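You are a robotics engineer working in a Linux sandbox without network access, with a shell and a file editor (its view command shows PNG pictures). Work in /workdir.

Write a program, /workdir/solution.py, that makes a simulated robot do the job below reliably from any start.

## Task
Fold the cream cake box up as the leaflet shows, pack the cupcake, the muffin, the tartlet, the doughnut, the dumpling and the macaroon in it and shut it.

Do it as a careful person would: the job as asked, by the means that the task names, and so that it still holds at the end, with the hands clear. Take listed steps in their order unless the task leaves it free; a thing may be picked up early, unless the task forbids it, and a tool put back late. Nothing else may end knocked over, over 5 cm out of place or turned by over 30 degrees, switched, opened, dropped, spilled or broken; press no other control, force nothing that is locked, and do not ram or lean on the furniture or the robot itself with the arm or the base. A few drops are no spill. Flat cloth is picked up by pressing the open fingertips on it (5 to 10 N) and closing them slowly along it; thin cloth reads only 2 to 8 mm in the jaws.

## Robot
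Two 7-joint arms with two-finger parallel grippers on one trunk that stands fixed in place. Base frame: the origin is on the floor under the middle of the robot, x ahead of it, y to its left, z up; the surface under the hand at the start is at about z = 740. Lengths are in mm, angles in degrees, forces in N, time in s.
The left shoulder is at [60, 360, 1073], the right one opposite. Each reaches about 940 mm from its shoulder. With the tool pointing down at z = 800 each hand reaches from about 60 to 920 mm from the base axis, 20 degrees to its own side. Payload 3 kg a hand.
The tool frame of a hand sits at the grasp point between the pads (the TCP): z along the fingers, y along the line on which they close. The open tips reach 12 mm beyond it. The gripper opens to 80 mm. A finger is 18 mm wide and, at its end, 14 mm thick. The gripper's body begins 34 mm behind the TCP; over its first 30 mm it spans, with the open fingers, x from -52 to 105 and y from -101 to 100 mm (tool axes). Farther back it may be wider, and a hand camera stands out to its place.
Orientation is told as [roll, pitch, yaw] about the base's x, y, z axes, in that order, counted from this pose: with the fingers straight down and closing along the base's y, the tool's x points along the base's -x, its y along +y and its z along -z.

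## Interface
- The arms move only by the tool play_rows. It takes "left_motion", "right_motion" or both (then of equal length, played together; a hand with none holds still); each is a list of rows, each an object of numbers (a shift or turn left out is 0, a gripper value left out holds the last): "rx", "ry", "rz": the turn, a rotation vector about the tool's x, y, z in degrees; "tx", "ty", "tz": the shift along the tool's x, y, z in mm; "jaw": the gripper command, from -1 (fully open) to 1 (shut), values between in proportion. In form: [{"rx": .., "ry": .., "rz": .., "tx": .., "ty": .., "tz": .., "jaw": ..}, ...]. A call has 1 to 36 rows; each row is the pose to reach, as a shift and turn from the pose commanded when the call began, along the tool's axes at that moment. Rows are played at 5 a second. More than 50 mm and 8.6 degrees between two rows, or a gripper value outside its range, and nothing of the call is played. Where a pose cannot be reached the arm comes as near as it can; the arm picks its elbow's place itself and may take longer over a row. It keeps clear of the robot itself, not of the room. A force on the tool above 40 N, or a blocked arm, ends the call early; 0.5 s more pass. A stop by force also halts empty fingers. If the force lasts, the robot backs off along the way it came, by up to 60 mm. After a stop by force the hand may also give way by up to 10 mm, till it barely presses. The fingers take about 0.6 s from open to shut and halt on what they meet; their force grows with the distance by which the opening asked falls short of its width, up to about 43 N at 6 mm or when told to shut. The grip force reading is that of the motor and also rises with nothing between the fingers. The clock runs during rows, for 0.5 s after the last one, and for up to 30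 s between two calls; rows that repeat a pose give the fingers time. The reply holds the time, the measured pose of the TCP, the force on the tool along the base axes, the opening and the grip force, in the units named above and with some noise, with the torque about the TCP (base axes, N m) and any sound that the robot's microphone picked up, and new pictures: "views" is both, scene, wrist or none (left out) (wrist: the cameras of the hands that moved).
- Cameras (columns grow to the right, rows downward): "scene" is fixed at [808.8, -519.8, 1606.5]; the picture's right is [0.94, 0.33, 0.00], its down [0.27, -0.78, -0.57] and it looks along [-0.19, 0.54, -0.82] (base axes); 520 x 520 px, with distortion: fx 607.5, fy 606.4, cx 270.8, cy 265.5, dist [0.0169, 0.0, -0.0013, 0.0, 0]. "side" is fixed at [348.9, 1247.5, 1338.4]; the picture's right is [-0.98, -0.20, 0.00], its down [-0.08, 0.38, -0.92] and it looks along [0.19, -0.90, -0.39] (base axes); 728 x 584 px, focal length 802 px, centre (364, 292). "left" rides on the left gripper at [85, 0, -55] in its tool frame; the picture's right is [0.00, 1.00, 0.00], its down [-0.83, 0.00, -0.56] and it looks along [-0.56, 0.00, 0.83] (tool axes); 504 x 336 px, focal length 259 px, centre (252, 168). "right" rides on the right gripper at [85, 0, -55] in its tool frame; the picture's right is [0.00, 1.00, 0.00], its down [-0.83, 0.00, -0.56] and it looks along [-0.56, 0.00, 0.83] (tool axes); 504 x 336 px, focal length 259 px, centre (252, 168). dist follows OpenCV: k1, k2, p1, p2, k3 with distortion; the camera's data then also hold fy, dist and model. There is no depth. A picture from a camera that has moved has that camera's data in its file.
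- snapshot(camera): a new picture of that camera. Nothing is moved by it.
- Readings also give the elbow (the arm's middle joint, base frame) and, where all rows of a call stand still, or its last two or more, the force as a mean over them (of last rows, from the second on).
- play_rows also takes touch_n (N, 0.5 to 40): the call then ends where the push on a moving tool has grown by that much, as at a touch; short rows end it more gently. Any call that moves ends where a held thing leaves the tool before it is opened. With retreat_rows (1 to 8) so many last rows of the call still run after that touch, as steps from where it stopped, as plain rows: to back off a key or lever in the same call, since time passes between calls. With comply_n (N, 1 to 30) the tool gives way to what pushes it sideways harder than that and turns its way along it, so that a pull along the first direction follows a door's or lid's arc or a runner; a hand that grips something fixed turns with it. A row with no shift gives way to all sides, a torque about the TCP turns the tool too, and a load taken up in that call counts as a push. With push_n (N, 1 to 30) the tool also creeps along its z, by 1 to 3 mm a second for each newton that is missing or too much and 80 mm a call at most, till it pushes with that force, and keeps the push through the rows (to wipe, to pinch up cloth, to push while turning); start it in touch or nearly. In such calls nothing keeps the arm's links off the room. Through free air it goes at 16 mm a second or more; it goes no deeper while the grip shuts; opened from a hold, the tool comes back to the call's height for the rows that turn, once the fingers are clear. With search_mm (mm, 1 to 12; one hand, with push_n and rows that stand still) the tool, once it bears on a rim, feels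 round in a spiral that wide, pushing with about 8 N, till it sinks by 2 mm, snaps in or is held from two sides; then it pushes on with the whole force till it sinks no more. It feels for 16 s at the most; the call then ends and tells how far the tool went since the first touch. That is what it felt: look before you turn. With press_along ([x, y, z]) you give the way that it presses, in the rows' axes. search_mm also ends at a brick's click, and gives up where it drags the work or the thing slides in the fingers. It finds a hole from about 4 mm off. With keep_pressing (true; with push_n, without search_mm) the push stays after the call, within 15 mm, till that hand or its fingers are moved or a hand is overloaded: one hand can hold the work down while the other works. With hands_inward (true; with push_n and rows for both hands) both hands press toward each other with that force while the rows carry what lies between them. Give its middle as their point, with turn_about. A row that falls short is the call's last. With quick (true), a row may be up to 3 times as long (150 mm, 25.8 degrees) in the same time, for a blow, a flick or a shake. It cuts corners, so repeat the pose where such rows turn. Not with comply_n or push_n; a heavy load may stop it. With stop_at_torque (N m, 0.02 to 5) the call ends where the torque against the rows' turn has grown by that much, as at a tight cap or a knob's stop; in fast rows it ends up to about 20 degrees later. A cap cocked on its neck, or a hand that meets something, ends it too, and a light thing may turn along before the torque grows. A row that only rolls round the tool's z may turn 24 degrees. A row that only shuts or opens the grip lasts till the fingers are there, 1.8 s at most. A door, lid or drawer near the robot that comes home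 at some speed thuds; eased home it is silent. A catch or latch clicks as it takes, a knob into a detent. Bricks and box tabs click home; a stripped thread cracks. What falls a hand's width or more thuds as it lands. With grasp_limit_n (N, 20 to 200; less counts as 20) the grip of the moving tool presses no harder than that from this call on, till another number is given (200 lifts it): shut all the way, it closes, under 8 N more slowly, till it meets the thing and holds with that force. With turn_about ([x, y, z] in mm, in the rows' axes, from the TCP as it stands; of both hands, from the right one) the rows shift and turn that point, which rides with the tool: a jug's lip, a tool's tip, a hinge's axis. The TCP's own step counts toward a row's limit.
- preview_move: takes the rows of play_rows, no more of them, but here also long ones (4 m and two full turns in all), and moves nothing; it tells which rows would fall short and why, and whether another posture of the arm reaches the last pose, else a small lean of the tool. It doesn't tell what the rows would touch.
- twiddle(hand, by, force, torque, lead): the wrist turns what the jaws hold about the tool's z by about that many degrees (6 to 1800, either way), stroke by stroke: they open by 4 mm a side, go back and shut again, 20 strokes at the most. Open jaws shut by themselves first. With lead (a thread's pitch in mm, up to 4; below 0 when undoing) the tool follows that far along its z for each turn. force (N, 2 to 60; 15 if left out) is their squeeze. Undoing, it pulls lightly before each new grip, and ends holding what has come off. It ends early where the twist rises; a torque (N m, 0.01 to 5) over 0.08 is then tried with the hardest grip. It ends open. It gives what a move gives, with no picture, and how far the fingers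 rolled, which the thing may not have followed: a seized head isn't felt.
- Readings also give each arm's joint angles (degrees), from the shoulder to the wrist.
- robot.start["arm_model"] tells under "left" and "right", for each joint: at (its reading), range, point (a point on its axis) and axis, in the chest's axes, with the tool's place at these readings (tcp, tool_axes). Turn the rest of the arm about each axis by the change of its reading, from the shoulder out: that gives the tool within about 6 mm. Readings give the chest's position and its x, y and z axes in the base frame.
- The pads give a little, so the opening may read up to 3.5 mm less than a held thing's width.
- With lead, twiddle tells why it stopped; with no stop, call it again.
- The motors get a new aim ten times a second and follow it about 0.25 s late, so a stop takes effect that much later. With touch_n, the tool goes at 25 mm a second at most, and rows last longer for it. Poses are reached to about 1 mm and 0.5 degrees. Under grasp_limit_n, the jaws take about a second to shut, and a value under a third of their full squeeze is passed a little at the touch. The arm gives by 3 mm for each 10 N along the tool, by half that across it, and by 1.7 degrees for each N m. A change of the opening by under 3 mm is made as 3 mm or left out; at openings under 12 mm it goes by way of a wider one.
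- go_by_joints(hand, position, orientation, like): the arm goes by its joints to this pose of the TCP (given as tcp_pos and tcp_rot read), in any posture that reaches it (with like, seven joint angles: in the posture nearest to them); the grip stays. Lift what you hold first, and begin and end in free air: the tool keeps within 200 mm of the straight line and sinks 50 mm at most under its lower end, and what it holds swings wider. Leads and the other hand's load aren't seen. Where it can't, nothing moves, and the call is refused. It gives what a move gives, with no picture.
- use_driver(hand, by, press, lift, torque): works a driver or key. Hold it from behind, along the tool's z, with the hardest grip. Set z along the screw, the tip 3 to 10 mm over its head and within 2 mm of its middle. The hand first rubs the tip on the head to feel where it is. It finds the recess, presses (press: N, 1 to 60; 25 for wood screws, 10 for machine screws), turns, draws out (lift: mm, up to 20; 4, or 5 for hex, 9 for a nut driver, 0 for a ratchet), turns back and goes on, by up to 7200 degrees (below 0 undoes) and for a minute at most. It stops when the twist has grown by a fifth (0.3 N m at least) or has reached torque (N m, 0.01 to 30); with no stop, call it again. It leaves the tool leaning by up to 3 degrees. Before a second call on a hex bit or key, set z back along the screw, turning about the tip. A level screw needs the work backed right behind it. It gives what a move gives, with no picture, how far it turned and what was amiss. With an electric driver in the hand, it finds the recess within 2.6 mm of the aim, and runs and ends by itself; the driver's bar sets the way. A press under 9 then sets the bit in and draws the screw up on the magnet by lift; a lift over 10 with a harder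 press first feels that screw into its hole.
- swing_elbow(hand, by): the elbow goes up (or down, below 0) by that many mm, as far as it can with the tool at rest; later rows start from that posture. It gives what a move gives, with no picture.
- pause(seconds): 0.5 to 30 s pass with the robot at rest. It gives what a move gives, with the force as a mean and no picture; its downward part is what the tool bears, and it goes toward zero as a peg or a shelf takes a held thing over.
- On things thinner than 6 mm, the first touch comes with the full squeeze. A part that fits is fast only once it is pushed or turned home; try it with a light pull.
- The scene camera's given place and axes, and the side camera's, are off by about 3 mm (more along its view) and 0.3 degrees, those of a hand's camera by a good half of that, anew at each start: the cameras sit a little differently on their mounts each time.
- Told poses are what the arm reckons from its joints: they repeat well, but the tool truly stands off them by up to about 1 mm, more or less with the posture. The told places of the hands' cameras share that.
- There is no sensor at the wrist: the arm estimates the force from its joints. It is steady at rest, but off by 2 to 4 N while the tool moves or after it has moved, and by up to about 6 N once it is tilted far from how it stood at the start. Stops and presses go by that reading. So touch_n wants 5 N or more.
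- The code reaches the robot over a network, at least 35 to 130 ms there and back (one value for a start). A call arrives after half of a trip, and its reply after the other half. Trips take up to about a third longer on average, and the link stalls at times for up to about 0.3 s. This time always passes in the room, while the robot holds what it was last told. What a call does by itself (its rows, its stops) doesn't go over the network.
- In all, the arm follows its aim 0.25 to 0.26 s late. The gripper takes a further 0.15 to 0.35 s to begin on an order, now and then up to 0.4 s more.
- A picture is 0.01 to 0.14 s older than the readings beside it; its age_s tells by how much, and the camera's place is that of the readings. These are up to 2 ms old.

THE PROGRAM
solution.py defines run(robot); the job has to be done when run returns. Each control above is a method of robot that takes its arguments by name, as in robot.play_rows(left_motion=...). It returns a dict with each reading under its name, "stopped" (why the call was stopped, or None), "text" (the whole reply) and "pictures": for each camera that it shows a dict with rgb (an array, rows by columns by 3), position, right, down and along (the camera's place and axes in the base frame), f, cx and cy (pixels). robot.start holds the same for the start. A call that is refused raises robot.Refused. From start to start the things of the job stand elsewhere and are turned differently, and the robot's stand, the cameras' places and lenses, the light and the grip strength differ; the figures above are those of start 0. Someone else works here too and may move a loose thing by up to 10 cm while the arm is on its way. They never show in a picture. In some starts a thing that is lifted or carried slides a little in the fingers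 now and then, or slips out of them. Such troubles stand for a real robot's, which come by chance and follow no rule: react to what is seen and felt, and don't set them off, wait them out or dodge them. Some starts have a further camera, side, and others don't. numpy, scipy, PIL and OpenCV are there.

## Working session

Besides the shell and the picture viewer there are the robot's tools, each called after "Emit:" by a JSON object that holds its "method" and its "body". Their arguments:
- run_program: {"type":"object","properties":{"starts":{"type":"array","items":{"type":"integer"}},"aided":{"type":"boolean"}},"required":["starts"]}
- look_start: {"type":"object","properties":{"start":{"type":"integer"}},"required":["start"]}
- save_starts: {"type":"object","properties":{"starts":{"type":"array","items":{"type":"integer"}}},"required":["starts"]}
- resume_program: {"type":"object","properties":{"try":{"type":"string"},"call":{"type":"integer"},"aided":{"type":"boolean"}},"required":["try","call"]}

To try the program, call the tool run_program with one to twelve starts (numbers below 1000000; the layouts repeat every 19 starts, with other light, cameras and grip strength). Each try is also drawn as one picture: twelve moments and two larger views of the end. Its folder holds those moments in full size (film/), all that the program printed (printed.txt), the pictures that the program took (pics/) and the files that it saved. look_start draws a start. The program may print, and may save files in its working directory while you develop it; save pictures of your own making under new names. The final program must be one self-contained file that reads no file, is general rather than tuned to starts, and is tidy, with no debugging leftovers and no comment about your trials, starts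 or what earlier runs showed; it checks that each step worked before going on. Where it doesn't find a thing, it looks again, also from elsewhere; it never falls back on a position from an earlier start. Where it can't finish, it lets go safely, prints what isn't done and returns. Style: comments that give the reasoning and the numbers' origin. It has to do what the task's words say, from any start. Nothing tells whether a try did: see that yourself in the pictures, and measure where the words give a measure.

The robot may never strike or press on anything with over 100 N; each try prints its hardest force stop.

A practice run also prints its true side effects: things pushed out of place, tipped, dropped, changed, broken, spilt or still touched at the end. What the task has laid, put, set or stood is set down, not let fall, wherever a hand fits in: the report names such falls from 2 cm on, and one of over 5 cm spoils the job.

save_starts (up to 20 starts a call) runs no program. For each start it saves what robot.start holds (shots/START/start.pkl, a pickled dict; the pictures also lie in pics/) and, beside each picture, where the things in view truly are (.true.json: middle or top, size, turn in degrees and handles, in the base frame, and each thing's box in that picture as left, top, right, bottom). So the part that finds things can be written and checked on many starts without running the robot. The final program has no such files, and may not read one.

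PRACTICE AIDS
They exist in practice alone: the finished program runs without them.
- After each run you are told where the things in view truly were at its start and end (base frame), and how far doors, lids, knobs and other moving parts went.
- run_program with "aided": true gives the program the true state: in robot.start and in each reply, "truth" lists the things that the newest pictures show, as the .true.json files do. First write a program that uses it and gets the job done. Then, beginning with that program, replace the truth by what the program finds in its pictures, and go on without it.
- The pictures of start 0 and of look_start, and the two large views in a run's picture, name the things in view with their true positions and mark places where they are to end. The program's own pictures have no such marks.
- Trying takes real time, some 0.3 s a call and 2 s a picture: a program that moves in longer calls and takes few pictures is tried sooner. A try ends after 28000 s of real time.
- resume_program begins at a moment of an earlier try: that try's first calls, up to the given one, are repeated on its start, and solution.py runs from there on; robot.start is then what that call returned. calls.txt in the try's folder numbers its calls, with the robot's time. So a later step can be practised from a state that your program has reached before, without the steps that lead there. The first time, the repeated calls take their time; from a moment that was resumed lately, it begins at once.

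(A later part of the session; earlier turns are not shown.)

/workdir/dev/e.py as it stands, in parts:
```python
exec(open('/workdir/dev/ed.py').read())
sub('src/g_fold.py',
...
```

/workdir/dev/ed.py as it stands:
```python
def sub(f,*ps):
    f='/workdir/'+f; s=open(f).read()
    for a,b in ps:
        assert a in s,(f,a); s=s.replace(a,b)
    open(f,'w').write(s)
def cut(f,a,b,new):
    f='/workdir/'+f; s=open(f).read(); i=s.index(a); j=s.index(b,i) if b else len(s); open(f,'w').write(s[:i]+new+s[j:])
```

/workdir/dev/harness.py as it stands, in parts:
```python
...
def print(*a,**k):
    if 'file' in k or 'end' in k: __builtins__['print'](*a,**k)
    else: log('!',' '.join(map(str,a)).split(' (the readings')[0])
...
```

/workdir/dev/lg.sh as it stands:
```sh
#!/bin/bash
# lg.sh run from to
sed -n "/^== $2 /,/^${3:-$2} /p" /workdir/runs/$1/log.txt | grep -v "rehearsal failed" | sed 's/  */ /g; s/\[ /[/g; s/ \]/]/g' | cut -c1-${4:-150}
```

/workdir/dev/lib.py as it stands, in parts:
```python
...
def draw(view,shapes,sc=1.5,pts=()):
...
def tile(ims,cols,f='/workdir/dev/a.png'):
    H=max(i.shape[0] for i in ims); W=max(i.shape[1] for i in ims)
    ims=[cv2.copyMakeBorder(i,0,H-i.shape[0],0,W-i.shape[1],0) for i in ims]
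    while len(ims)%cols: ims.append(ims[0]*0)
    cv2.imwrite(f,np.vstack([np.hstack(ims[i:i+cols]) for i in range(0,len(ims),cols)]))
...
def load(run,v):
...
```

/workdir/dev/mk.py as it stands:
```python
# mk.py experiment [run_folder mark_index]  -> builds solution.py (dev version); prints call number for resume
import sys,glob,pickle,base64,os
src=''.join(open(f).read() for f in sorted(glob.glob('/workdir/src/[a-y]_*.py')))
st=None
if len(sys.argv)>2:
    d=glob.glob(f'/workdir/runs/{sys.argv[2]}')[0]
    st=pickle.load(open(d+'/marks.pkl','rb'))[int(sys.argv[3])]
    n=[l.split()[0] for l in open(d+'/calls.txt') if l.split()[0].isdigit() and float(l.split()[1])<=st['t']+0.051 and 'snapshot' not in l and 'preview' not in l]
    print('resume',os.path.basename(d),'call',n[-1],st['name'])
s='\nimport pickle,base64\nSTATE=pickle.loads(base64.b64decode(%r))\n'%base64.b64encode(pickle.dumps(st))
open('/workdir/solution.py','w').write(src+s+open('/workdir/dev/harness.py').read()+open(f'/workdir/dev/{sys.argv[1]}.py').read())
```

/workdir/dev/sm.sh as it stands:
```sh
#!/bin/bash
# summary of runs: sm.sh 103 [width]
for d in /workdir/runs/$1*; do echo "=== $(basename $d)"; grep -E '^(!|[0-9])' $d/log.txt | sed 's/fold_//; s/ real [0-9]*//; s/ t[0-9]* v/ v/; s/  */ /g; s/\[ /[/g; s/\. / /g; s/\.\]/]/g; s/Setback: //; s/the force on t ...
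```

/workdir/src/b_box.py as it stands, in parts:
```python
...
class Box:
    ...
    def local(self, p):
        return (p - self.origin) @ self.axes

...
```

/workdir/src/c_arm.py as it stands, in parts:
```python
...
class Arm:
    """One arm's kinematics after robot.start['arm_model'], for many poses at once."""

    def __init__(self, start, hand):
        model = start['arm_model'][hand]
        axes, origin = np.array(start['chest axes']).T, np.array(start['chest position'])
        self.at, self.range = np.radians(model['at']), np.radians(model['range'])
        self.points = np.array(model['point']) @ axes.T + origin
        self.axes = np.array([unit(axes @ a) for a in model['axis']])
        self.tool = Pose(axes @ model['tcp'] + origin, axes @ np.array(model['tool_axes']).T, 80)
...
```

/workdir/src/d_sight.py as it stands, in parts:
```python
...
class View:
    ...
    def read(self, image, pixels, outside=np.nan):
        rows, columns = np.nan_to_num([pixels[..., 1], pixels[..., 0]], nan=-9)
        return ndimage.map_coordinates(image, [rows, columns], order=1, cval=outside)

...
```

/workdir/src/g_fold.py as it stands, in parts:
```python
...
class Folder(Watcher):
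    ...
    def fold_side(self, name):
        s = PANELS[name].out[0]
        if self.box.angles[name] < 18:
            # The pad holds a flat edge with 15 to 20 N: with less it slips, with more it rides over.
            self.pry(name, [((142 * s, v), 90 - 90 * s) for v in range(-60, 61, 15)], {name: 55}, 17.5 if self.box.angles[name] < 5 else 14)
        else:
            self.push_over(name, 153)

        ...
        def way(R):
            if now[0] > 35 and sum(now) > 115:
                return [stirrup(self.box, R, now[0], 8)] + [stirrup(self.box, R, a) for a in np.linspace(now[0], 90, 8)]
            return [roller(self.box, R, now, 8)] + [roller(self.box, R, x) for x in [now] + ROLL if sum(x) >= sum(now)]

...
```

Emit:
{"method": "run_program", "body": {"starts": [0,3,5,6,7,8], "aided": true}}

```text
start 0: the program ran to its end; ended at 1454 s after 934 calls; force stops 0; side effects: none; picture: runs/105_start0/film.png
truly, at the start (base frame, mm): cream cake box middle [572.0, 117.0, 741.0], turned 1.0 degrees; cupcake middle [590.0, -228.0, 754.0], turned -3.0 degrees; cream cake box inside top [572.0, 119.0, 743.0], turned 1.0 degrees; muffin middle [720.0, -254.0, 755.0], turned -153.0 degrees; tartlet middle [611.0, -96.0, 752.0], turned 5.0 degrees; doughnut middle [448.0, -168.0, 754.0], turned 89.0 degrees; dumpling middle [528.0, -154.0, 755.0], turned -11.0 degrees; macaroon middle [733.0, -76.0, 755.0], turned 81.0 degrees; cream cake box left side middle [452.0, 115.0, 741.0], turned to 0.0 degrees (shut 90.0, open 0.0); cream cake box back wall middle [570.0, 215.0, 741.0], turned to -0.0 degrees (shut 90.0, open 0.0); cream cake box left back ear middle [450.0, 212.0, 741.0], turned to 0.0 degrees (shut 90.0, open 0.0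); cream cake box front wall middle [574.0, 19.0, 741.0], turned to -0.0 degrees (shut 90.0, open 0.0); cream cake box left front ear middle [454.0, 14.0, 741.0], turned to -0.0 degrees (shut 90.0, open 0.0); cream cake box lid middle [569.0, 308.0, 741.0], turned to 0.0 degrees (shut 90.0, open 0.0); cream cake box left lid wing middle [458.0, 309.0, 741.0], turned to 0.0 degrees (shut 90.0, open 0.0); cream cake box wall top middle [575.0, -6.0, 741.0], turned to -0.0 degrees (shut 90.0, open 0.0)
truly, at the end (base frame, mm): cream cake box middle [551.0, 164.0, 741.0], turned -2.0 degrees; cupcake middle [602.0, 142.0, 757.0], turned -2.0 degrees; cream cake box inside top [552.0, 165.0, 743.0], turned -2.0 degrees; muffin middle [495.0, 143.0, 758.0], turned -152.0 degrees; tartlet middle [553.0, 196.0, 755.0], turned 5.0 degrees; doughnut middle [552.0, 143.0, 757.0], turned 89.0 degrees; dumpling middle [497.0, 198.0, 758.0], turned -12.0 degrees; macaroon middle [608.0, 194.0, 758.0], turned 80.0 degrees; cream cake box wall top middle [549.0, 90.0, 785.0], turned to 84.6 degrees (shut 90.0, open 0.0); cream cake box front wall middle [549.0, 87.0, 763.0], turned to 89.3 degrees (shut 90.0, open 0.0); cream cake box inner wall middle [549.0, 94.0, 764.0], turned to 94.4 degrees (shut 90.0, open 0.0); cream cake box lid flap middle [550.0, 98.0, 761.0], turned to 84.1 degrees (shut 90.0, open 0.0); cream cake box right front ear middle [621.0, 88.0, 763.0], turned to 89.5 degrees (shut 90.0, open 0.0); cream cake box left front ear middle [477.0, 92.0, 763.0], turned to 89.5 degrees (shut 90.0, open 0.0); cream cake box back wall middle [554.0, 241.0, 763.0], turned to 87.2 degrees (shut 90.0, open 0.0); cream cake box left back ear middle [479.0, 239.0, 763.0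], turned to 89.3 degrees (shut 90.0, open 0.0)
truly, parts that move: cream cake box left side turns from 90 (shut) to 0 (open) degrees: 0 at the start, 0 to 146.5 on the way, 89.7 at the end; cream cake box back wall turns from 90 (shut) to 0 (open) degrees: -0 at the start, -0.1 to 90.6 on the way, 87.2 at the end; cream cake box left back ear turns from 90 (shut) to 0 (open) degrees: 0 at the start, -27.9 to 139.6 on the way, 89.3 at the end; cream cake box front wall turns from 90 (shut) to 0 (open) degrees: -0 at the start, -0 to 91 on the way, 89.3 at the end; cream cake box left front ear turns from 90 (shut) to 0 (open) degrees: -0 at the start, -27.9 to 127.2 on the way, 89.5 at the end; cream cake box lid turns from 90 (shut) to 0 (open) degrees: 0 at the start, -62.1 to 95.4 on the way, 95.4 at the end; cream cake box left lid wing turns from 90 (shut) to 0 (open) degrees: 0 at the start, 0 to 155.6 on the way, 88.1 at the end; cream cake box wall top turns from 90 (shut) to 0 (open) degrees: -0 at the start, -0 to 99.2 on the way, 84.6 at the end

start 3: the program ran to its end; ended at 1608 s after 893 calls; force stops 0; side effects: none; picture: runs/105_start3/film.png
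truly, at the start (base frame, mm): cream cake box middle [700.0, 170.0, 741.0], turned -16.0 degrees; cupcake middle [646.0, -133.0, 754.0], turned 88.0 degrees; cream cake box inside top [700.0, 172.0, 743.0], turned -16.0 degrees; muffin middle [528.0, -93.0, 755.0], turned 71.0 degrees; tartlet middle [565.0, -221.0, 752.0], turned -165.0 degrees; doughnut middle [800.0, -245.0, 754.0], turned -129.0 degrees; dumpling middle [624.0, -60.0, 755.0], turned 104.0 degrees; macaroon middle [769.0, -102.0, 755.0], turned 109.0 degrees; cream cake box left front ear middle [556.0, 108.0, 741.0], turned to -0.0 degrees (shut 90.0, open 0.0); cream cake box left side middle [584.0, 204.0, 741.0], turned to 0.0 degrees (shut 90.0, open 0.0); cream cake box left back ear middle [612.0, 298.0, 741.0], turned to 0.0 degrees (shut 90.0, open 0.0); cream cake box front wall middle [672.0, 76.0, 741.0], turned to -0.0 degrees (shut 90.0, open 0.0); cream cake box wall top middle [665.0, 52.0, 741.0], turned to -0.0 degrees (shut 90.0, open 0.0); cream cake box inner wall middle [658.0, 29.0, 741.0], turned to 0.0 degrees (shut 90.0, open 0.0); cream cake box back wall middle [728.0, 264.0, 741.0], turned to -0.0 degrees (shut 90.0, open 0.0); cream cake box left lid wing middle [648.0, 388.0, 741.0], turned to 0.0 degrees (shut 90.0, open 0.0)
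truly, at the end (base frame, mm): cream cake box middle [601.0, 42.0, 741.0], turned -14.0 degrees; cupcake middle [553.0, 86.0, 757.0], turned 102.0 degrees; cream cake box inside top [601.0, 44.0, 743.0], turned -14.0 degrees; muffin middle [660.0, 59.0, 758.0], turned 70.0 degrees; tartlet middle [645.0, 8.0, 755.0], turned -164.0 degrees; doughnut middle [542.0, 34.0, 757.0], turned -133.0 degrees; dumpling middle [608.0, 73.0, 758.0], turned 103.0 degrees; macaroon middle [595.0, 23.0, 758.0], turned 108.0 degrees; cream cake box lid flap middle [646.0, 223.0, 903.0], turned to 55.8 degrees (shut 90.0, open 0.0); cream cake box left lid wing middle [541.0, 200.0, 841.0], turned to 84.9 degrees (shut 90.0, open 0.0); cream cake box lid middle [637.0, 187.0, 829.0], turned to 7.7 degrees (shut 90.0, open 0.0); cream cake box right lid wing middle [726.0, 153.0, 841.0], turned to 89.5 degrees (shut 90.0, open 0.0); cream cake box wall top middle [583.0, -29.0, 785.0], turned to 88.7 degrees (shut 90.0, open 0.0); cream cake box right front ear middle [653.0, -47.0, 763.0], turned to 89.5 degrees (shut 90.0, open 0.0); cream cake box front wall middle [582.0, -33.0, 763.0], turned to 89.3 degrees (shut 90.0, open 0.0); cream cake box inner wall middle [584.0, -26.0, 764.0], turned to 90.3 degrees (shut 90.0, open 0.0)
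truly, parts that move: cream cake box left front ear turns from 90 (shut) to 0 (open) degrees: -0 at the start, -24 to 127.8 on the way, 89.5 at the end; cream cake box left side turns from 90 (shut) to 0 (open) degrees: 0 at the start, 0 to 146.5 on the way, 89 at the end; cream cake box left back ear turns from 90 (shut) to 0 (open) degrees: 0 at the start, -24.4 to 140.7 on the way, 84.1 at the end; cream cake box front wall turns from 90 (shut) to 0 (open) degrees: -0 at the start, -0 to 90.6 on the way, 89.3 at the end; cream cake box wall top turns from 90 (shut) to 0 (open) degrees: -0 at the start, -0 to 98.6 on the way, 88.7 at the end; cream cake box inner wall turns from 90 (shut) to 0 (open) degrees: 0 at the start, -1.4 to 107.1 on the way, 90.3 at the end; cream cake box back wall turns from 90 (shut) to 0 (open) degrees: -0 at the start, -0.1 to 90.5 on the way, 37.2 at the end; cream cake box left lid wing turns from 90 (shut) to 0 (open) degrees: 0 at the start, 0 to 150.2 on the way, 84.9 at the end

start 5: the program ran to its end; ended at 762 s after 394 calls; force stops 0; side effects: none; picture: runs/105_start5/film.png
truly, at the start (base frame, mm): cream cake box middle [465.0, 131.0, 741.0], turned -8.0 degrees; cupcake middle [354.0, -88.0, 754.0], turned 126.0 degrees; cream cake box inside top [465.0, 133.0, 743.0], turned -8.0 degrees; muffin middle [445.0, -232.0, 755.0], turned 104.0 degrees; tartlet middle [650.0, -258.0, 752.0], turned 85.0 degrees; doughnut middle [609.0, -63.0, 754.0], turned -55.0 degrees; dumpling middle [468.0, -137.0, 755.0], turned -26.0 degrees; macaroon middle [605.0, -163.0, 755.0], turned 9.0 degrees; leaflet middle [769.0, 194.0, 873.0], turned -94.0 degrees; cream cake box right side middle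 [584.0, 114.0, 741.0], turned to 0.0 degrees (shut 90.0, open 0.0); cream cake box right back ear middle [598.0, 211.0, 741.0], turned to 0.0 degrees (shut 90.0, open 0.0); cream cake box right front ear middle [570.0, 15.0, 741.0], turned to -0.0 degrees (shut 90.0, open 0.0); cream cake box back wall middle [479.0, 229.0, 741.0], turned to -0.0 degrees (shut 90.0, open 0.0); cream cake box front wall middle [451.0, 34.0, 741.0], turned to -0.0 degrees (shut 90.0, open 0.0); cream cake box wall top middle [447.0, 10.0, 741.0], turned to -0.0 degrees (shut 90.0, open 0.0); cream cake box inner wall middle [444.0, -15.0, 741.0], turned to 0.0 degrees (shut 90.0, open 0.0)
truly, at the end (base frame, mm): cream cake box middle [465.0, 204.0, 742.0], turned -4.0 degrees; cupcake middle [354.0, -88.0, 754.0], turned 126.0 degrees; cream cake box inside top [465.0, 206.0, 743.0], turned -4.0 degrees; muffin middle [445.0, -232.0, 755.0], turned 104.0 degrees; tartlet middle [650.0, -258.0, 752.0], turned 85.0 degrees; doughnut middle [609.0, -63.0, 754.0], turned -55.0 degrees; dumpling middle [468.0, -137.0, 755.0], turned -26.0 degrees; macaroon middle [605.0, -163.0, 755.0], turned 9.0 degrees; cream cake box inner wall middle [453.0, 60.0, 761.0], turned to 0.2 degrees (shut 90.0, open 0.0); cream cake box wall top middle [455.0, 83.0, 751.0], turned to 13.1 degrees (shut 90.0, open 0.0); cream cake box lid middle [479.0, 395.0, 742.0], turned to 0.0 degrees (shut 90.0, open 0.0); cream cake box lid flap middle [486.0, 483.0, 742.0], turned to 0.0 degrees (shut 90.0, open 0.0); cream cake box right front ear middle [536.0, 117.0, 768.0], turned to 72.1 degrees (shut 90.0, open 0.0); cream cake box front wall middle [457.0, 107.0, 746.0], turned to 11.2 degrees (shut 90.0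, open 0.0); cream cake box left lid wing middle [369.0, 406.0, 742.0], turned to 0.2 degrees (shut 90.0, open 0.0); cream cake box left front ear middle [382.0, 129.0, 767.0], turned to 73.3 degrees (shut 90.0, open 0.0)
truly, parts that move: cream cake box right side turns from 90 (shut) to 0 (open) degrees: 0 at the start, 0 to 142.3 on the way, 78.8 at the end; cream cake box right back ear turns from 90 (shut) to 0 (open) degrees: 0 at the start, -17.6 to 138.6 on the way, 79.7 at the end; cream cake box right front ear turns from 90 (shut) to 0 (open) degrees: -0 at the start, -17.7 to 125.9 on the way, 72.1 at the end; cream cake box back wall turns from 90 (shut) to 0 (open) degrees: -0 at the start, -0.1 to 0.2 on the way, -0 at the end; cream cake box front wall turns from 90 (shut) to 0 (open) degrees: -0 at the start, -0 to 29.8 on the way, 11.2 at the end; cream cake box wall top turns from 90 (shut) to 0 (open) degrees: -0 at the start, -0 to 31.4 on the way, 13.1 at the end; cream cake box inner wall turns from 90 (shut) to 0 (open) degrees: 0 at the start, -1.4 to 13.9 on the way, 0.2 at the end; cream cake box left back ear turns from 90 (shut) to 0 (open) degrees: 0 at the start, -32.7 to 140.2 on the way, 80.8 at the end

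start 6: the program ran to its end; ended at 871 s after 491 calls; force stops 1, the hardest at 105 N; side effects: none; picture: runs/105_start6/film.png
truly, at the start (base frame, mm): cream cake box middle [501.0, 270.0, 741.0], turned -22.0 degrees; cupcake middle [459.0, -41.0, 754.0], turned 129.0 degrees; cream cake box inside top [501.0, 272.0, 743.0], turned -22.0 degrees; muffin middle [471.0, -146.0, 755.0], turned 15.0 degrees; tartlet middle [559.0, 19.0, 752.0], turned -137.0 degrees; doughnut middle [638.0, -84.0, 754.0], turned -11.0 degrees; dumpling middle [680.0, 31.0, 755.0], turned -80.0 degrees; macaroon middle [550.0, -185.0, 755.0], turned 46.0 degrees; cream cake box front wall middle [464.0, 179.0, 741.0], turned to -0.0 degrees (shut 90.0, open 0.0); cream cake box wall top middle [455.0, 156.0, 741.0], turned to -0.0 degrees (shut 90.0, open 0.0); cream cake box inner wall middle [446.0, 133.0, 741.0], turned to 0.0 degrees (shut 90.0, open 0.0); cream cake box right side middle [613.0, 226.0, 741.0], turned to 0.0 degrees (shut 90.0, open 0.0); cream cake box right front ear middle [575.0, 132.0, 741.0], turned to -0.0 degrees (shut 90.0, open 0.0); cream cake box left side middle [389.0, 315.0, 741.0], turned to 0.0 degrees (shut 90.0, open 0.0); cream cake box back wall middle [537.0, 362.0, 741.0], turned to -0.0 degrees (shut 90.0, open 0.0); cream cake box left front ear middle [351.0, 222.0, 741.0], turned to -0.0 degrees (shut 90.0, open 0.0)
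truly, at the end (base frame, mm): cream cake box middle [482.0, 287.0, 742.0], turned 1.0 degrees; cupcake middle [459.0, -41.0, 754.0], turned 129.0 degrees; cream cake box inside top [482.0, 288.0, 743.0], turned 1.0 degrees; muffin middle [471.0, -146.0, 755.0], turned 15.0 degrees; tartlet middle [559.0, 19.0, 752.0], turned -137.0 degrees; doughnut middle [638.0, -84.0, 754.0], turned -11.0 degrees; dumpling middle [680.0, 31.0, 755.0], turned -80.0 degrees; macaroon middle [550.0, -185.0, 755.0], turned 46.0 degrees; cream cake box inner wall middle [483.0, 190.0, 802.0], turned to 1.4 degrees (shut 90.0, open 0.0); cream cake box wall top middle [484.0, 184.0, 778.0], turned to 52.5 degrees (shut 90.0, open 0.0); cream cake box lid middle [480.0, 478.0, 741.0], turned to 0.0 degrees (shut 90.0, open 0.0); cream cake box lid flap middle [479.0, 566.0, 741.0], turned to 0.0 degrees (shut 90.0, open 0.0); cream cake box front wall middle [483.0, 196.0, 758.0], turned to 50.6 degrees (shut 90.0, open 0.0); cream cake box right lid wing middle [591.0, 482.0, 742.0], turned to 0.1 degrees (shut 90.0, open 0.0); cream cake box back wall middle [481.0, 385.0, 742.0], turned to -0.0 degrees (shut 90.0, open 0.0); cream cake box right back ear middle [559.0, 365.0, 766.0], turned to 79.5 degrees (shut 90.0, open 0.0)
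truly, parts that move: cream cake box front wall turns from 90 (shut) to 0 (open) degrees: -0 at the start, -0.1 to 90.2 on the way, 50.6 at the end; cream cake box wall top turns from 90 (shut) to 0 (open) degrees: -0 at the start, -0 to 90.3 on the way, 52.5 at the end; cream cake box inner wall turns from 90 (shut) to 0 (open) degrees: 0 at the start, -1.5 to 13.4 on the way, 1.4 at the end; cream cake box right side turns from 90 (shut) to 0 (open) degrees: 0 at the start, 0 to 143.1 on the way, 88.8 at the end; cream cake box right front ear turns from 90 (shut) to 0 (open) degrees: -0 at the start, -19.8 to 125.7 on the way, 89.6 at the end; cream cake box left side turns from 90 (shut) to 0 (open) degrees: 0 at the start, 0 to 142.7 on the way, 88.8 at the end; cream cake box back wall turns from 90 (shut) to 0 (open) degrees: -0 at the start, -0.1 to 1.5 on the way, -0 at the end; cream cake box left front ear turns from 90 (shut) to 0 (open) degrees: -0 at the start, -0.6 to 127.1 on the way, 89.6 at the end

start 7: the program ran to its end; ended at 617 s after 352 calls; force stops 0; side effects: none; picture: runs/105_start7/film.png
truly, at the start (base frame, mm): cream cake box middle [522.0, 244.0, 741.0], turned 43.0 degrees; cupcake middle [667.0, -93.0, 754.0], turned -30.0 degrees; cream cake box inside top [521.0, 246.0, 743.0], turned 43.0 degrees; muffin middle [632.0, 31.0, 755.0], turned 93.0 degrees; tartlet middle [407.0, 65.0, 752.0], turned 75.0 degrees; doughnut middle [481.0, -40.0, 754.0], turned 144.0 degrees; dumpling middle [573.0, -199.0, 755.0], turned 93.0 degrees; macaroon middle [563.0, -18.0, 755.0], turned -63.0 degrees; cream cake box back wall middle [455.0, 316.0, 741.0], turned to -0.0 degrees (shut 90.0, open 0.0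); cream cake box right side middle [610.0, 327.0, 741.0], turned to 0.0 degrees (shut 90.0, open 0.0); cream cake box front wall middle [589.0, 173.0, 741.0], turned to -0.0 degrees (shut 90.0, open 0.0); cream cake box right back ear middle [543.0, 398.0, 741.0], turned to 0.0 degrees (shut 90.0, open 0.0); cream cake box left side middle [434.0, 162.0, 741.0], turned to 0.0 degrees (shut 90.0, open 0.0); cream cake box wall top middle [606.0, 155.0, 741.0], turned to -0.0 degrees (shut 90.0, open 0.0); cream cake box left back ear middle [367.0, 233.0, 741.0], turned to 0.0 degrees (shut 90.0, open 0.0); cream cake box lid middle [391.0, 384.0, 741.0], turned to -0.0 degrees (shut 90.0, open 0.0)
truly, at the end (base frame, mm): cream cake box middle [440.0, 320.0, 742.0], turned 9.0 degrees; cupcake middle [667.0, -93.0, 754.0], turned -30.0 degrees; cream cake box inside top [440.0, 322.0, 743.0], turned 9.0 degrees; muffin middle [632.0, 31.0, 755.0], turned 93.0 degrees; tartlet middle [407.0, 65.0, 752.0], turned 75.0 degrees; doughnut middle [481.0, -40.0, 754.0], turned 144.0 degrees; dumpling middle [573.0, -199.0, 755.0], turned 93.0 degrees; macaroon middle [563.0, -18.0, 755.0], turned -63.0 degrees; cream cake box front wall middle [456.0, 223.0, 742.0], turned to 0.0 degrees (shut 90.0, open 0.0); cream cake box left back ear middle [350.0, 384.0, 767.0], turned to 80.5 degrees (shut 90.0, open 0.0); cream cake box wall top middle [460.0, 198.0, 742.0], turned to 0.2 degrees (shut 90.0, open 0.0); cream cake box inner wall middle [463.0, 174.0, 742.0], turned to 0.0 degrees (shut 90.0, open 0.0); cream cake box back wall middle [425.0, 417.0, 742.0], turned to -0.1 degrees (shut 90.0, open 0.0); cream cake box left front ear middle [376.0, 228.0, 767.0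], turned to 72.7 degrees (shut 90.0, open 0.0); cream cake box right front ear middle [529.0, 252.0, 767.0], turned to 72.8 degrees (shut 90.0, open 0.0); cream cake box left lid wing middle [300.0, 494.0, 742.0], turned to 0.2 degrees (shut 90.0, open 0.0)
truly, parts that move: cream cake box back wall turns from 90 (shut) to 0 (open) degrees: -0 at the start, -0.1 to -0 on the way, -0.1 at the end; cream cake box right side turns from 90 (shut) to 0 (open) degrees: 0 at the start, 0 to 145.1 on the way, 80 at the end; cream cake box front wall turns from 90 (shut) to 0 (open) degrees: -0 at the start, -0 to -0 on the way, 0 at the end; cream cake box right back ear turns from 90 (shut) to 0 (open) degrees: 0 at the start, -25.2 to 0 on the way, -10.1 at the end; cream cake box left side turns from 90 (shut) to 0 (open) degrees: 0 at the start, 0 to 143.2 on the way, 81.3 at the end; cream cake box wall top turns from 90 (shut) to 0 (open) degrees: -0 at the start, -0 to 0.2 on the way, 0.2 at the end; cream cake box left back ear turns from 90 (shut) to 0 (open) degrees: 0 at the start, -20.3 to 140.1 on the way, 80.5 at the end; cream cake box lid turns from 90 (shut) to 0 (open) degrees: -0 at the start, -0 to 0.1 on the way, -0 at the end

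start 8: the program ran to its end; ended at 1531 s after 880 calls; force stops 0; side effects: none; picture: runs/105_start8/film.png
truly, at the start (base frame, mm): cream cake box middle [662.0, 133.0, 741.0], turned -3.0 degrees; cupcake middle [519.0, -62.0, 754.0], turned -92.0 degrees; cream cake box inside top [663.0, 135.0, 743.0], turned -3.0 degrees; muffin middle [491.0, -217.0, 755.0], turned 9.0 degrees; tartlet middle [425.0, -32.0, 752.0], turned 10.0 degrees; doughnut middle [654.0, -116.0, 754.0], turned -1.0 degrees; dumpling middle [582.0, -167.0, 755.0], turned -97.0 degrees; macaroon middle [710.0, -196.0, 755.0], turned 151.0 degrees; cream cake box left back ear middle [547.0, 236.0, 741.0], turned to 0.0 degrees (shut 90.0, open 0.0); cream cake box left side middle [542.0, 139.0, 741.0], turned to 0.0 degrees (shut 90.0, open 0.0); cream cake box back wall middle [667.0, 232.0, 741.0], turned to -0.0 degrees (shut 90.0, open 0.0); cream cake box left lid wing middle [560.0, 332.0, 741.0], turned to 0.0 degrees (shut 90.0, open 0.0); cream cake box lid middle [671.0, 325.0, 741.0], turned to 0.0 degrees (shut 90.0, open 0.0); cream cake box left front ear middle [538.0, 39.0, 741.0], turned to -0.0 degrees (shut 90.0, open 0.0); cream cake box front wall middle [658.0, 35.0, 741.0], turned to -0.0 degrees (shut 90.0, open 0.0); cream cake box wall top middle [657.0, 10.0, 741.0], turned to -0.0 degrees (shut 90.0, open 0.0)
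truly, at the end (base frame, mm): cream cake box middle [582.0, 119.0, 741.0], turned -4.0 degrees; cupcake middle [583.0, 152.0, 757.0], turned -94.0 degrees; cream cake box inside top [582.0, 121.0, 743.0], turned -4.0 degrees; muffin middle [529.0, 101.0, 758.0], turned 9.0 degrees; tartlet middle [639.0, 145.0, 755.0], turned 11.0 degrees; doughnut middle [529.0, 153.0, 757.0], turned -1.0 degrees; dumpling middle [580.0, 101.0, 758.0], turned -98.0 degrees; macaroon middle [630.0, 95.0, 758.0], turned 150.0 degrees; cream cake box wall top middle [577.0, 46.0, 785.0], turned to 83.2 degrees (shut 90.0, open 0.0); cream cake box front wall middle [577.0, 43.0, 763.0], turned to 89.3 degrees (shut 90.0, open 0.0); cream cake box inner wall middle [578.0, 50.0, 764.0], turned to 95.8 degrees (shut 90.0, open 0.0); cream cake box right front ear middle [649.0, 41.0, 763.0], turned to 89.5 degrees (shut 90.0, open 0.0); cream cake box lid flap middle [578.0, 54.0, 761.0], turned to 84.1 degrees (shut 90.0, open 0.0); cream cake box left front ear middle [505.0, 51.0, 763.0], turned to 89.5 degrees (shut 90.0, open 0.0); cream cake box back wall middle [588.0, 197.0, 763.0], turned to 87.2 degrees (shut 90.0, open 0.0); cream cake box left back ear middle [513.0, 198.0, 763.0], turned to 89.3 degrees (shut 90.0, open 0.0)
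truly, parts that move: cream cake box left back ear turns from 90 (shut) to 0 (open) degrees: 0 at the start, -24.8 to 140.8 on the way, 89.3 at the end; cream cake box left side turns from 90 (shut) to 0 (open) degrees: 0 at the start, -0.1 to 146.6 on the way, 89.7 at the end; cream cake box back wall turns from 90 (shut) to 0 (open) degrees: -0 at the start, -0.1 to 90.6 on the way, 87.2 at the end; cream cake box left lid wing turns from 90 (shut) to 0 (open) degrees: 0 at the start, -0.1 to 151.7 on the way, 87.7 at the end; cream cake box lid turns from 90 (shut) to 0 (open) degrees: 0 at the start, -2.1 to 95.4 on the way, 95.4 at the end; cream cake box left front ear turns from 90 (shut) to 0 (open) degrees: -0 at the start, -24.3 to 127.3 on the way, 89.5 at the end; cream cake box front wall turns from 90 (shut) to 0 (open) degrees: -0 at the start, -0.1 to 90.7 on the way, 89.3 at the end; cream cake box wall top turns from 90 (shut) to 0 (open) degrees: -0 at the start, -0 to 98.8 on the way, 83.2 at the end
```

```bash
cd /workdir; dev/sm.sh 105 100 | sed 's/ANG ERR {\(WT\|FW\|IW\)[^|]*//g'
```

```text
=== 105_start0
! survey [571.8 116.5] 1.0 6 |1 slide v4: moved [-14 36 -1]|2 side RS v6: RS=15|3 side RS v8: RS=33|4 side LS v10: LS=13|5 side LS v12: LS=30|6 side RS v14: RS=83 RFE=-6 RBE=-6|7 side LS v16: LS=85 LFE=-12 LBE=-12|8 ear LFE v18: LS=81 LFE=75|9 ear RFE v20: RS=80 RFE=74|10 ear LBE v22: LBE=78|11 ear RBE v24: RBE=78|12 front v26: FW=7 WT=-6 IW=-4 moved [-2 -3 -0] |13 front v28: FW=17 WT=1 IW=5 |! the inner wall sticks|14 front v30: FW=48 WT=51 moved [-1 14 -0]|15 front v32: FW=90 WT=85 IW=95 LS=89 LFE=90 RS=89 RFE=90|16 on_lid LLW v34: BW=8|17 on_lid LLW v36: BW=3 LLW=38|18 on_lid LLW v38: LLW=89|19 on_lid RLW v40: RLW=37|20 on_lid RLW v42: RLW=90|21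 on_lid LF v44: lid=-2 LF=48|22 raise_lid v46: BW=40 lid=-31 moved [-1 10 0]|23 raise_lid v48: lid=3|24 pack_one v53: food 5+1|25 pack_one v58: food 4+2|26 pack_one v63: food 3+3|27 pack_one v68: food 2+4|28 pack_one v73: food 1+5|29 pack_one v78: food 0+6|30 raise_lid v80: BW=44 lid=15 food 0+6|31 shut_lid v82: BW=85 lid=90 LF=91 moved [0 -3 0] food 0+6 ANG ERR {LF: (91, 84.1), LBE: (78, 89.3)|32 shut_lid v84: lid=93 LF=88 food 0+6 ANG ERR {LBE: (78, 89.3)}
=== 105_start3
! survey [699.2 170.1] -16.3 6 |1 slide v4: moved [-51 -0 2]|2 side RS v6: RS=31|3 side LS v8: LS=18|4 side RS v10: RS=83 RFE=-5 RBE=-5|5 side LS v12: LS=85 LFE=-9 LBE=-9|6 ear LFE v14: LS=81 LFE=72|7 ear RFE v16: RS=80 RFE=72|8 ear LBE v18: LBE=76|9 ear RBE v20: RBE=76|10 front v22: FW=5 WT=-4 |11 front v24: FW=19 WT=-2 |12 front v26: FW=90 WT=85 IW=95 LS=89 LFE=90 RS=89 RFE=90|13 slide v28: moved [3 -73 4]|14 on_lid LLW v30: BW=8|15 on_lid LLW v32: BW=3 LLW=43|16 on_lid LLW v34: BW=5 LLW=85|17 on_lid RLW v36: BW=3 RLW=42|18 on_lid RLW v38: RLW=82 moved [-3 -4 2]|19 on_lid RLW v40: RLW=91|20 on_lid LF v42: LF=50|21 raise_lid v44: BW=30 lid=-38 moved [-5 -57 -2] ANG ERR {LF: (50, 55.8)}|22 raise_lid v46: BW=35 lid=2 ANG ERR {LF: (50, 55.8)}|23 pack_one v51: food 5+1 ANG ERR {LF: (50, 55.8)}|24 pack_one v56: food 4+2 ANG ERR {LF: (50, 55.8)}|25 pack_one v61: food 3+3 ANG ERR {LF: (50, 55.8)}|26 pack_one v66: food 2+4 ANG ERR {LF: (50, 55.8)}|27 pack_one v71: food 1+5 ANG ERR {LF: (50, 55.8)}|! the pastry has been moved|28 pack_one v74: food 1+5 ANG ERR {LF: (50, 55.8)}|29 pack_one v79: food 0+6 ANG ERR {LF: (50, 55.8)}|30 raise_lid v81: BW=40 lid=11 food 0+6 ANG ERR {LF: (50, 55.8), lid: (11, 6.5)}|31 raise_lid v83: food 0+6 ANG ERR {LF: (50, 55.8), lid: (12, 6.9)}|32 raise_lid v85: food 0+6 ANG ERR {LF: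 (50, 55.8), lid: (13, 7.4)}|33 raise_lid v87: food 0+6 ANG ERR {LF: (50, 55.8), lid: (14, 7.4)}|34 raise_lid v89: food 0+6 ANG ERR {LF: (50, 55.8), lid: (14, 7.8)}|35 raise_lid v91: food 0+6 ANG ERR {LF: (50, 55.8), lid: (14, 7.8)}|36 raise_lid v93: food 0+6 ANG ERR {LF: (50, 55.8), lid: (14, 7.7)}|! UNFINISHED the lid does not rise
=== 105_start5
! survey [464.8 131 ] -8.1 6 |1 slide v4: moved [-9 72 4]|2 side RS v6: RS=13|3 side RS v8: RS=28|4 side LS v10: LS=14|5 side LS v12: LS=32|6 side RS v14: RS=83 RFE=-4 RBE=-5|7 side LS v16: LS=86 LFE=-15 LBE=-14|8 ear LFE v18: LS=82 LFE=74|9 ear RFE v20: RS=79 RFE=70|10 ear LBE v22: LBE=78|11 ear RBE v24: RBE=76|12 front v26: FW=4 WT=-5 IW=-3 |13 front v28: FW=21 |! a pastry has been moved|14 front v30: |! a pastry has been moved|15 front v32: |! a pastry has been moved|16 front v34: |! a pastry has been moved|17 front v36: |! a pastry has been moved|18 front v38: |! UNFINISHED the front wall does not stay folded
=== 105_start6
! survey [500.3 269.9] -21.8 6 |1 slide v4: moved [-21 -15 5]|2 slide v6: moved [0 -8 1]|3 slide v8: moved [-2 13 3]|! stopped in row 2 (left hand): 105 N|4 side RS v10: moved [-9 2 -1]|5 side RS v12: RS=14|6 side RS v14: RS=32|7 side LS v16: LS=18|8 side RS v18: RS=83 RFE=-6 RBE=-8|9 side LS v20: LS=83|10 ear LFE v22: LS=79 LFE=72|11 ear RFE v24: RS=78 RFE=70|! a pastry has been moved|12 ear LBE v26: |13 ear LBE v28: LBE=76|14 ear RBE v30: RBE=76|! the hands found no room at the front wall|15 front v32: |! the hands found no room at the front wall|16 front v34: moved [-12 -18 2]|! the hands found no room at the front wall|17 front v36: moved [13 20 5]|! the hands found no room at the front wall|18 front v38: moved [24 2 5]|19 front v40: FW=4 WT=-4 |20 front v42: FW=16 WT=5 IW=3 |! the inner wall sticks|21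 front v44: FW=48 WT=54 moved [0 19 0]|! UNFINISHED the front wall does not stay folded
=== 105_start7
! survey [522.1 244.2] 43.2 6 |1 slide v4: moved [12 45 -14]|2 slide v6: moved [-11 20 -7]|3 slide v8: moved [1 15 -5]|4 side RS v10: RS=17|5 side RS v12: RS=32|6 side LS v14: LS=13|7 side LS v16: LS=32|8 side RS v18: RS=84 RFE=-10 RBE=-10|9 side LS v20: LS=83 LFE=-7 LBE=-8|10 ear LFE v22: LS=78 LFE=74|! the hands found no room at the right front ear|11 ear RFE v24: moved [-24 13 -5]|! the hands found no room at the right front ear|12 ear RFE v26: moved [-8 6 -3]|13 ear RFE v28: RS=80 RFE=72|! Looking again: the hands bar each other|! Looking again: the hands bar each other|! Looking again: the hands bar each other|! UNFINISHED the work cannot be seen
=== 105_start8
! survey [661.4 131.9] -2.6 6 |1 slide v4: moved [-62 51 -3]|2 side RS v6: RS=13|3 side RS v8: RS=30|4 side LS v10: LS=21|5 side RS v12: RS=84 RFE=-7 RBE=-8|6 side LS v14: LS=85 LFE=-8 LBE=-9|7 ear LFE v16: LS=80 LFE=72|8 ear RFE v18: RS=80 RFE=70|9 ear LBE v20: LBE=78|10 ear RBE v22: RBE=76|11 front v24: FW=4 WT=-3|12 front v26: FW=19 WT=0 |13 front v28: FW=90 WT=85 IW=95 LS=89 LFE=90 RS=89 RFE=90|14 slide v30: moved [-11 -53 3]|15 on_lid LLW v32: BW=8|16 on_lid LLW v34: BW=4 LLW=40|17 on_lid LLW v36: LLW=88|18 on_lid RLW v38: BW=10|! Looking again: a pose was out of reach|19 on_lid RLW v40: BW=4 RLW=38|20 on_lid RLW v42: RLW=89|21 on_lid LF v44: LF=49 POSE ERR [-1.3 -2.8 -0.1] tilt 0|22 raise_lid v46: BW=35 lid=3|23 pack_one v51: food 5+1|24 pack_one v56: food 4+2|25 pack_one v61: food 3+3|26 pack_one v66: food 2+4|27 pack_one v71: food 1+5|28 pack_one v76: food 0+6|29 raise_lid v78: BW=44 lid=24 food 0+6|30 shut_lid v80: BW=85 lid=90 LF=90 moved [0 -6 -0] food 0+6 ANG ERR {LF: (90, 84.2), LBE: (78, 89.3|31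 shut_lid v82: food 0+6 ANG ERR {LF: (90, 84.1), LBE: (78, 89.3)}|32 shut_lid v84: food 0+6 ANG ERR {LF: (89, 84.1), LBE: (78, 89.3)}|33 shut_lid v86: food 0+6 ANG ERR {LF: (90, 84.1), LBE: (78, 89.3)}|! UNFINISHED the lid does not stay shut
```

```bash
cd /workdir && dev/lg.sh 105_start6 1 5 230; sed -n '/^== 4 /,/^5 /p' runs/105_start6/log.txt | grep -c rehearsal
```

```text
== 1 slide 
 confirm v3 [0. 0.] 0.0 
 l 48.4 [-44.1 -1. 29.2] e [-0.8 0.2 -0.6] F [0.2 0.7 -0.1] w 69.9 0.0 | oF [0.3 -1.1 1.6]
1 slide t59 v4: moved [-21. -15. 5.] real 80
== 2 slide 
 confirm v5 [0. 0.] 0.0 
 r 73.6 [-5.7 13.7 29.8] e [0.4 -0. 0.] F [-0.2 0.3 0.1] w 69.9 0.1 | oF [-1.5 0.3 0.3]
2 slide t81 v6: moved [0. -8. 1.] real 101
== 3 slide 
 confirm v7 [0. 0.] 0.0 
 r 94.2 [-9.3 34. 30.4] e [0.3 0.3 0.6] F [0.5 -0.3 -0.6] w 69.9 0.0 | oF [0.6 0.8 -0.8]
3 slide t102 v8: moved [-2. 13. 3.] real 119
== 4 fold_side RS
 l 108.8 [-119.6 -29.7 29.7] e [0.2 0.1 0.1] F [-1.8 -1.4 -1.6] w 0.0 29.2 | oF [-0.7 -0.7 0.4]
 l 115.4 [-120. -29.9 17.7] e [2.1 -0.3 6.8] F [4.5 4.3 25.6] w 0.0 29.9 | oF [1. -0.4 1.3]
 l 116.2 [-120. -29.9 17.7] e [2.3 -0.3 7.2] F [4.5 4.2 26.] w 0.0 29.8 | oF [1. -0.5 1.3]
 confirm v9 [0. 0.] 0.0 
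 PAIR ('right', 90, 0) [110. -30. 74.] hold ('left', -120, 35) (-120, -30) 2.3 s cpu
 r 119.8 [110.6 -30.5 13.8] e [1. -0.5 1.1] F [0.5 -0.3 2.9] w 76.0 0.1 | oF [4.4 4. 26.2]
 r 121.4 [103.5 -30.4 13.7] e [1.9 -0.4 0.7] F [5.1 -0.3 3.5] w 76.4 1.5 | oF [4.3 4.2 26.2]
 r 122.8 [102.2 -30.3 13.4] e [7.9 -1.6 1.4] F [15.8 -0.9 2.5] w 77.7 7.2 | oF [-8.1 3.3 22.6]
 l 122.8 [-120.1 -30. 17.8] e [-2.8 -0.7 5.2] F [-8.1 3.3 22.6] w 0.0 30.0 | oF [15.8 -0.9 2.5]
 r 123.7 [101.9 -30.5 13.3] e [8.7 -2. 1.4] F [18.2 1.6 1.4] w 78.1 8.5 | oF [-10.7 3.4 29.2]
 l 123.7 [-120.1 -30. 17.7] e [-2.9 -0.8 6.8] F [-10.7 3.4 29.2] w 0.0 29.6 | oF [18.2 1.6 1.4]
 TXT ['stopped in row 2 (left hand): the force on the tool passed its limit at 105 N (the readings are from after the stop); the commanded pose is now the measured one']
 RECKON left [-1.7 -1.9 7.2] 0.4
 RECKON right [10.3 -6.4 -2.4] 2.9
 r 125.3 [103.6 -32.5 13.4] e [29.7 -4. -25.1] F [3.3 -4.3 2.3] w 76.2 0.0 | oF [2. -1.5 1.7]
! Setback: stopped in row 2 (left hand): the force on the tool passed its limit at 105 N
 l 126.5 [-119.8 -30.9 25.1] e [-1.3 0.5 -1.] F [-0.4 0.3 -0.1] w 0.0 0.1 | oF [1.6 0.2 0.8]
 RECKON left [-2.1 2.1 -1.] 0.4
 RECKON right [-1.9 2.2 -1.] 0.3
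4 fold_side RS t136 v10: moved [-9. 2. -1.] real 156
== 5 fold_side RS
 l 144.1 [-119.5 -30.3 30.] e [0.4 -0.5 0.4] F [-0.6 -0.1 2.2] w 0.0 32.7 | oF [0. -0.2 -0.3]
 l 150.8 [-119.9 -30.2 17.7] e [2.3 -0.6 6.8] F [-1.3 3.3 20.8] w 0.0 32.5 | oF [0.9 -0.7 0.1]
 l 151.9 [-119.9 -30.2 17.6] e [2.9 -0.7 8.7] F [1.7 3.7 27.9] w 0.0 32.4 | oF [0.9 -0.7 0.1]
 confirm v11 [0. 0.] 0.0 
 PAIR ('right', 90, 0) [109. -30. 74.] hold ('left', -120, 35) (-120, -30) 2.5 s cpu
 r 155.5 [108. -30.4 13.7] e [-1.4 -0.4 0.2] F [0.2 0.4 1.8] w 76.0 0.0 | oF [1.8 3.5 27.2]
 r 157.1 [103.2 -30.1 13.5] e [1.8 -0.1 0.6] F [5.2 0.5 0.1] w 76.6 2.3 | oF [1.1 3.9 27.6]
 r 158.5 [101.9 -30.6 13.9] e [7.8 -1.9 2.] F [15.4 -0.7 0.7] w 77.7 7.3 | oF [-12.2 1.2 23.2]
 l 158.5 [-120. -30.4 17.7] e [-2.1 -1.1 6.7] F [-12.2 1.2 23.2] w 0.0 32.5 | oF [15.4 -0.7 0.7]
 r 159.3 [101.8 -30.7 14.6] e [9. -2.2 2.8] F [17.7 -0.1 -0.1] w 78.1 8.9 | oF [-12.2 4.8 31.3]
 l 159.3 [-120.1 -30.5 17.6] e [-1.8 -1.2 8.3] F [-12.2 4.8 31.3] w 0.0 32.5 | oF [17.7 -0.1 -0.1]
 r 163.0 [72.1 -29.4 38.1] e [-1.5 -0.8 0.4] F [-0.8 -0.1 0.6] w 76.0 0.0 | oF [-11.5 3.6 30.]
 l 168.6 [-120.3 -30.6 17.6] e [2.5 -1.1 8.7] F [-0.4 1.7 28.1] w 0.0 32.6 | oF [-0.6 -1.6 1.4]
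 r 168.6 [97. -30.6 40.8] e [-0.3 -0.6 0.5] F [-0.6 -1.6 1.4] w 76.0 0.0 | oF [-0.4 1.7 28.1]
 r 169.6 [108.2 -29.8 40.6] e [-1.2 0.2 0.3] F [0. -1. 0.1] w 76.0 0.1 | oF [-0.7 2.4 27.7]
 l 171.2 [-119.9 -30.8 26.2] e [0.5 -0.2 0.6] F [-1. 0.3 -2.] w 0.0 32.6 | oF [-0.1 -0.8 0.1]
5 fold_side RS t181 v12: RS=14 real 213
1
```

```bash
cd /workdir && ls runs/105_start6 | grep -v '^v' ; grep -n "" runs/105_start6/calls.txt | awk '$2>116 && $2<127' | cut -c1-200; cat > dev/t.py <<'E'
exec(open('/workdir/dev/lib.py').read())
s,V,T=load('105_start6',9); s2,V2,T=load('105_start6',10)
print(s.reply['left_joint angles'],s.reply['right_joint angles'],s.table.round().tolist(),s.box.origin,s.box.yaw)
tile([draw(x,[],1.2) for x in V+V2[1:2]],3)
E
python3 dev/t.py
```

```text
calls.txt
film
film.png
log.txt
marks.pkl
pics
printed.txt
solution.py
63:63 116.2 s play_rows
64:64 116.3 s snapshot
65:65 116.4 s snapshot
66:66 119.8 s play_rows
67:67 121.4 s play_rows
68:68 122.8 s play_rows
69:69 123.7 s play_rows
70:70 125.3 s play_rows
71:71 126.5 s play_rows
72:72 126.7 s preview_move
73:73 126.8 s preview_move
[30.8, 16.2, -4.4, 159.7, -100.9, 33.4, -6.1] [42.1, 62.2, 9.6, 59.3, -7.0, 60.2, -27.0] [[1014.0, -60.0], [998.0, 788.0], [990.0, 876.0], [974.0, 892.0], [914.0, 896.0], [870.0, 896.0], [818.0, 892.0], [326.0, 672.0], [310.0, 656.0], [310.0, 304.0], [314.0, 4.0], [318.0, -292.0], [322.0, -332.0], [338.0, -348.0], [806.0, -348.0], [974.0, -344.0], [998.0, -340.0], [1014.0, -324.0]] [473.9 270.2 740. ] -12.644713228199699
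```

View /workdir/dev/a.png

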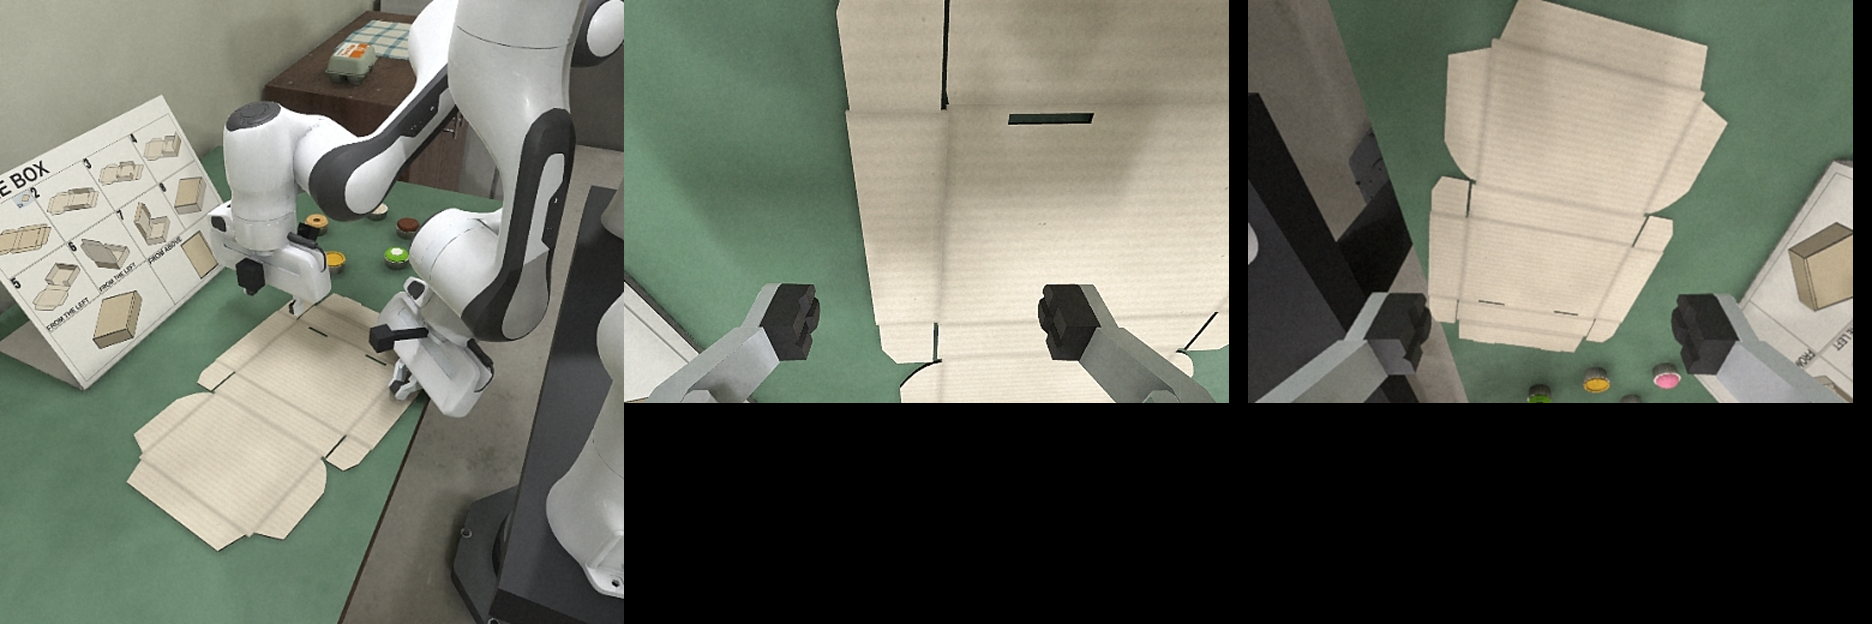

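```bash
cd /workdir && python3 - <<'E'
exec(open('/workdir/dev/ed.py').read())
sub('dev/mk.py',("    st=pickle.load(open(d+'/marks.pkl','rb'))[int(sys.argv[3])]","    st=pickle.load(open(d+'/v%03d.pkl'%int(sys.argv[3][1:]),'rb'))['state'] if sys.argv[3][0]=='v' else pickle.load(open(d+'/marks.pkl','rb'))[int(sys.argv[3])]"))
import pickle
print(pickle.load(open('/workdir/shots/6/start.pkl','rb'))['arm_model']['left']['range'])
E
cat > dev/y6.py <<'E'
class X(Dev):
    def set_up(s,strokes,*a):
        return min([x for x in strokes if x.hand=='right'],key=lambda x:np.linalg.norm(x.poses[0].p-s.aim['right'].p)+10*abs(x.poses[0].R-s.aim['right'].R).sum())
    def move(s,h,way,step=45,**k):
        if len(way)==13:
            for p in [s.aim[h]]+way[:5]: print(s.box.local(p.p),round(np.degrees(np.arcsin(p.R[2,1])),1),p.w,'pad',s.box.local(p.p+p.R@[0,-p.w/2,12]))
        super().move(h,way,step,**k)
def run(robot):
    d=X(robot)
    try: d.fold_side('right side')
    except Setback as e: print(e)
E
python3 dev/mk.py y6 105_start6 v9
```

```text
[[-164.0, 164.0], [-99.0, 99.0], [-164.0, 164.0], [6.0, 174.0], [-164.0, 164.0], [-33.0, 179.0], [-209.0, 119.0]]
resume 105_start6 call 63 
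```

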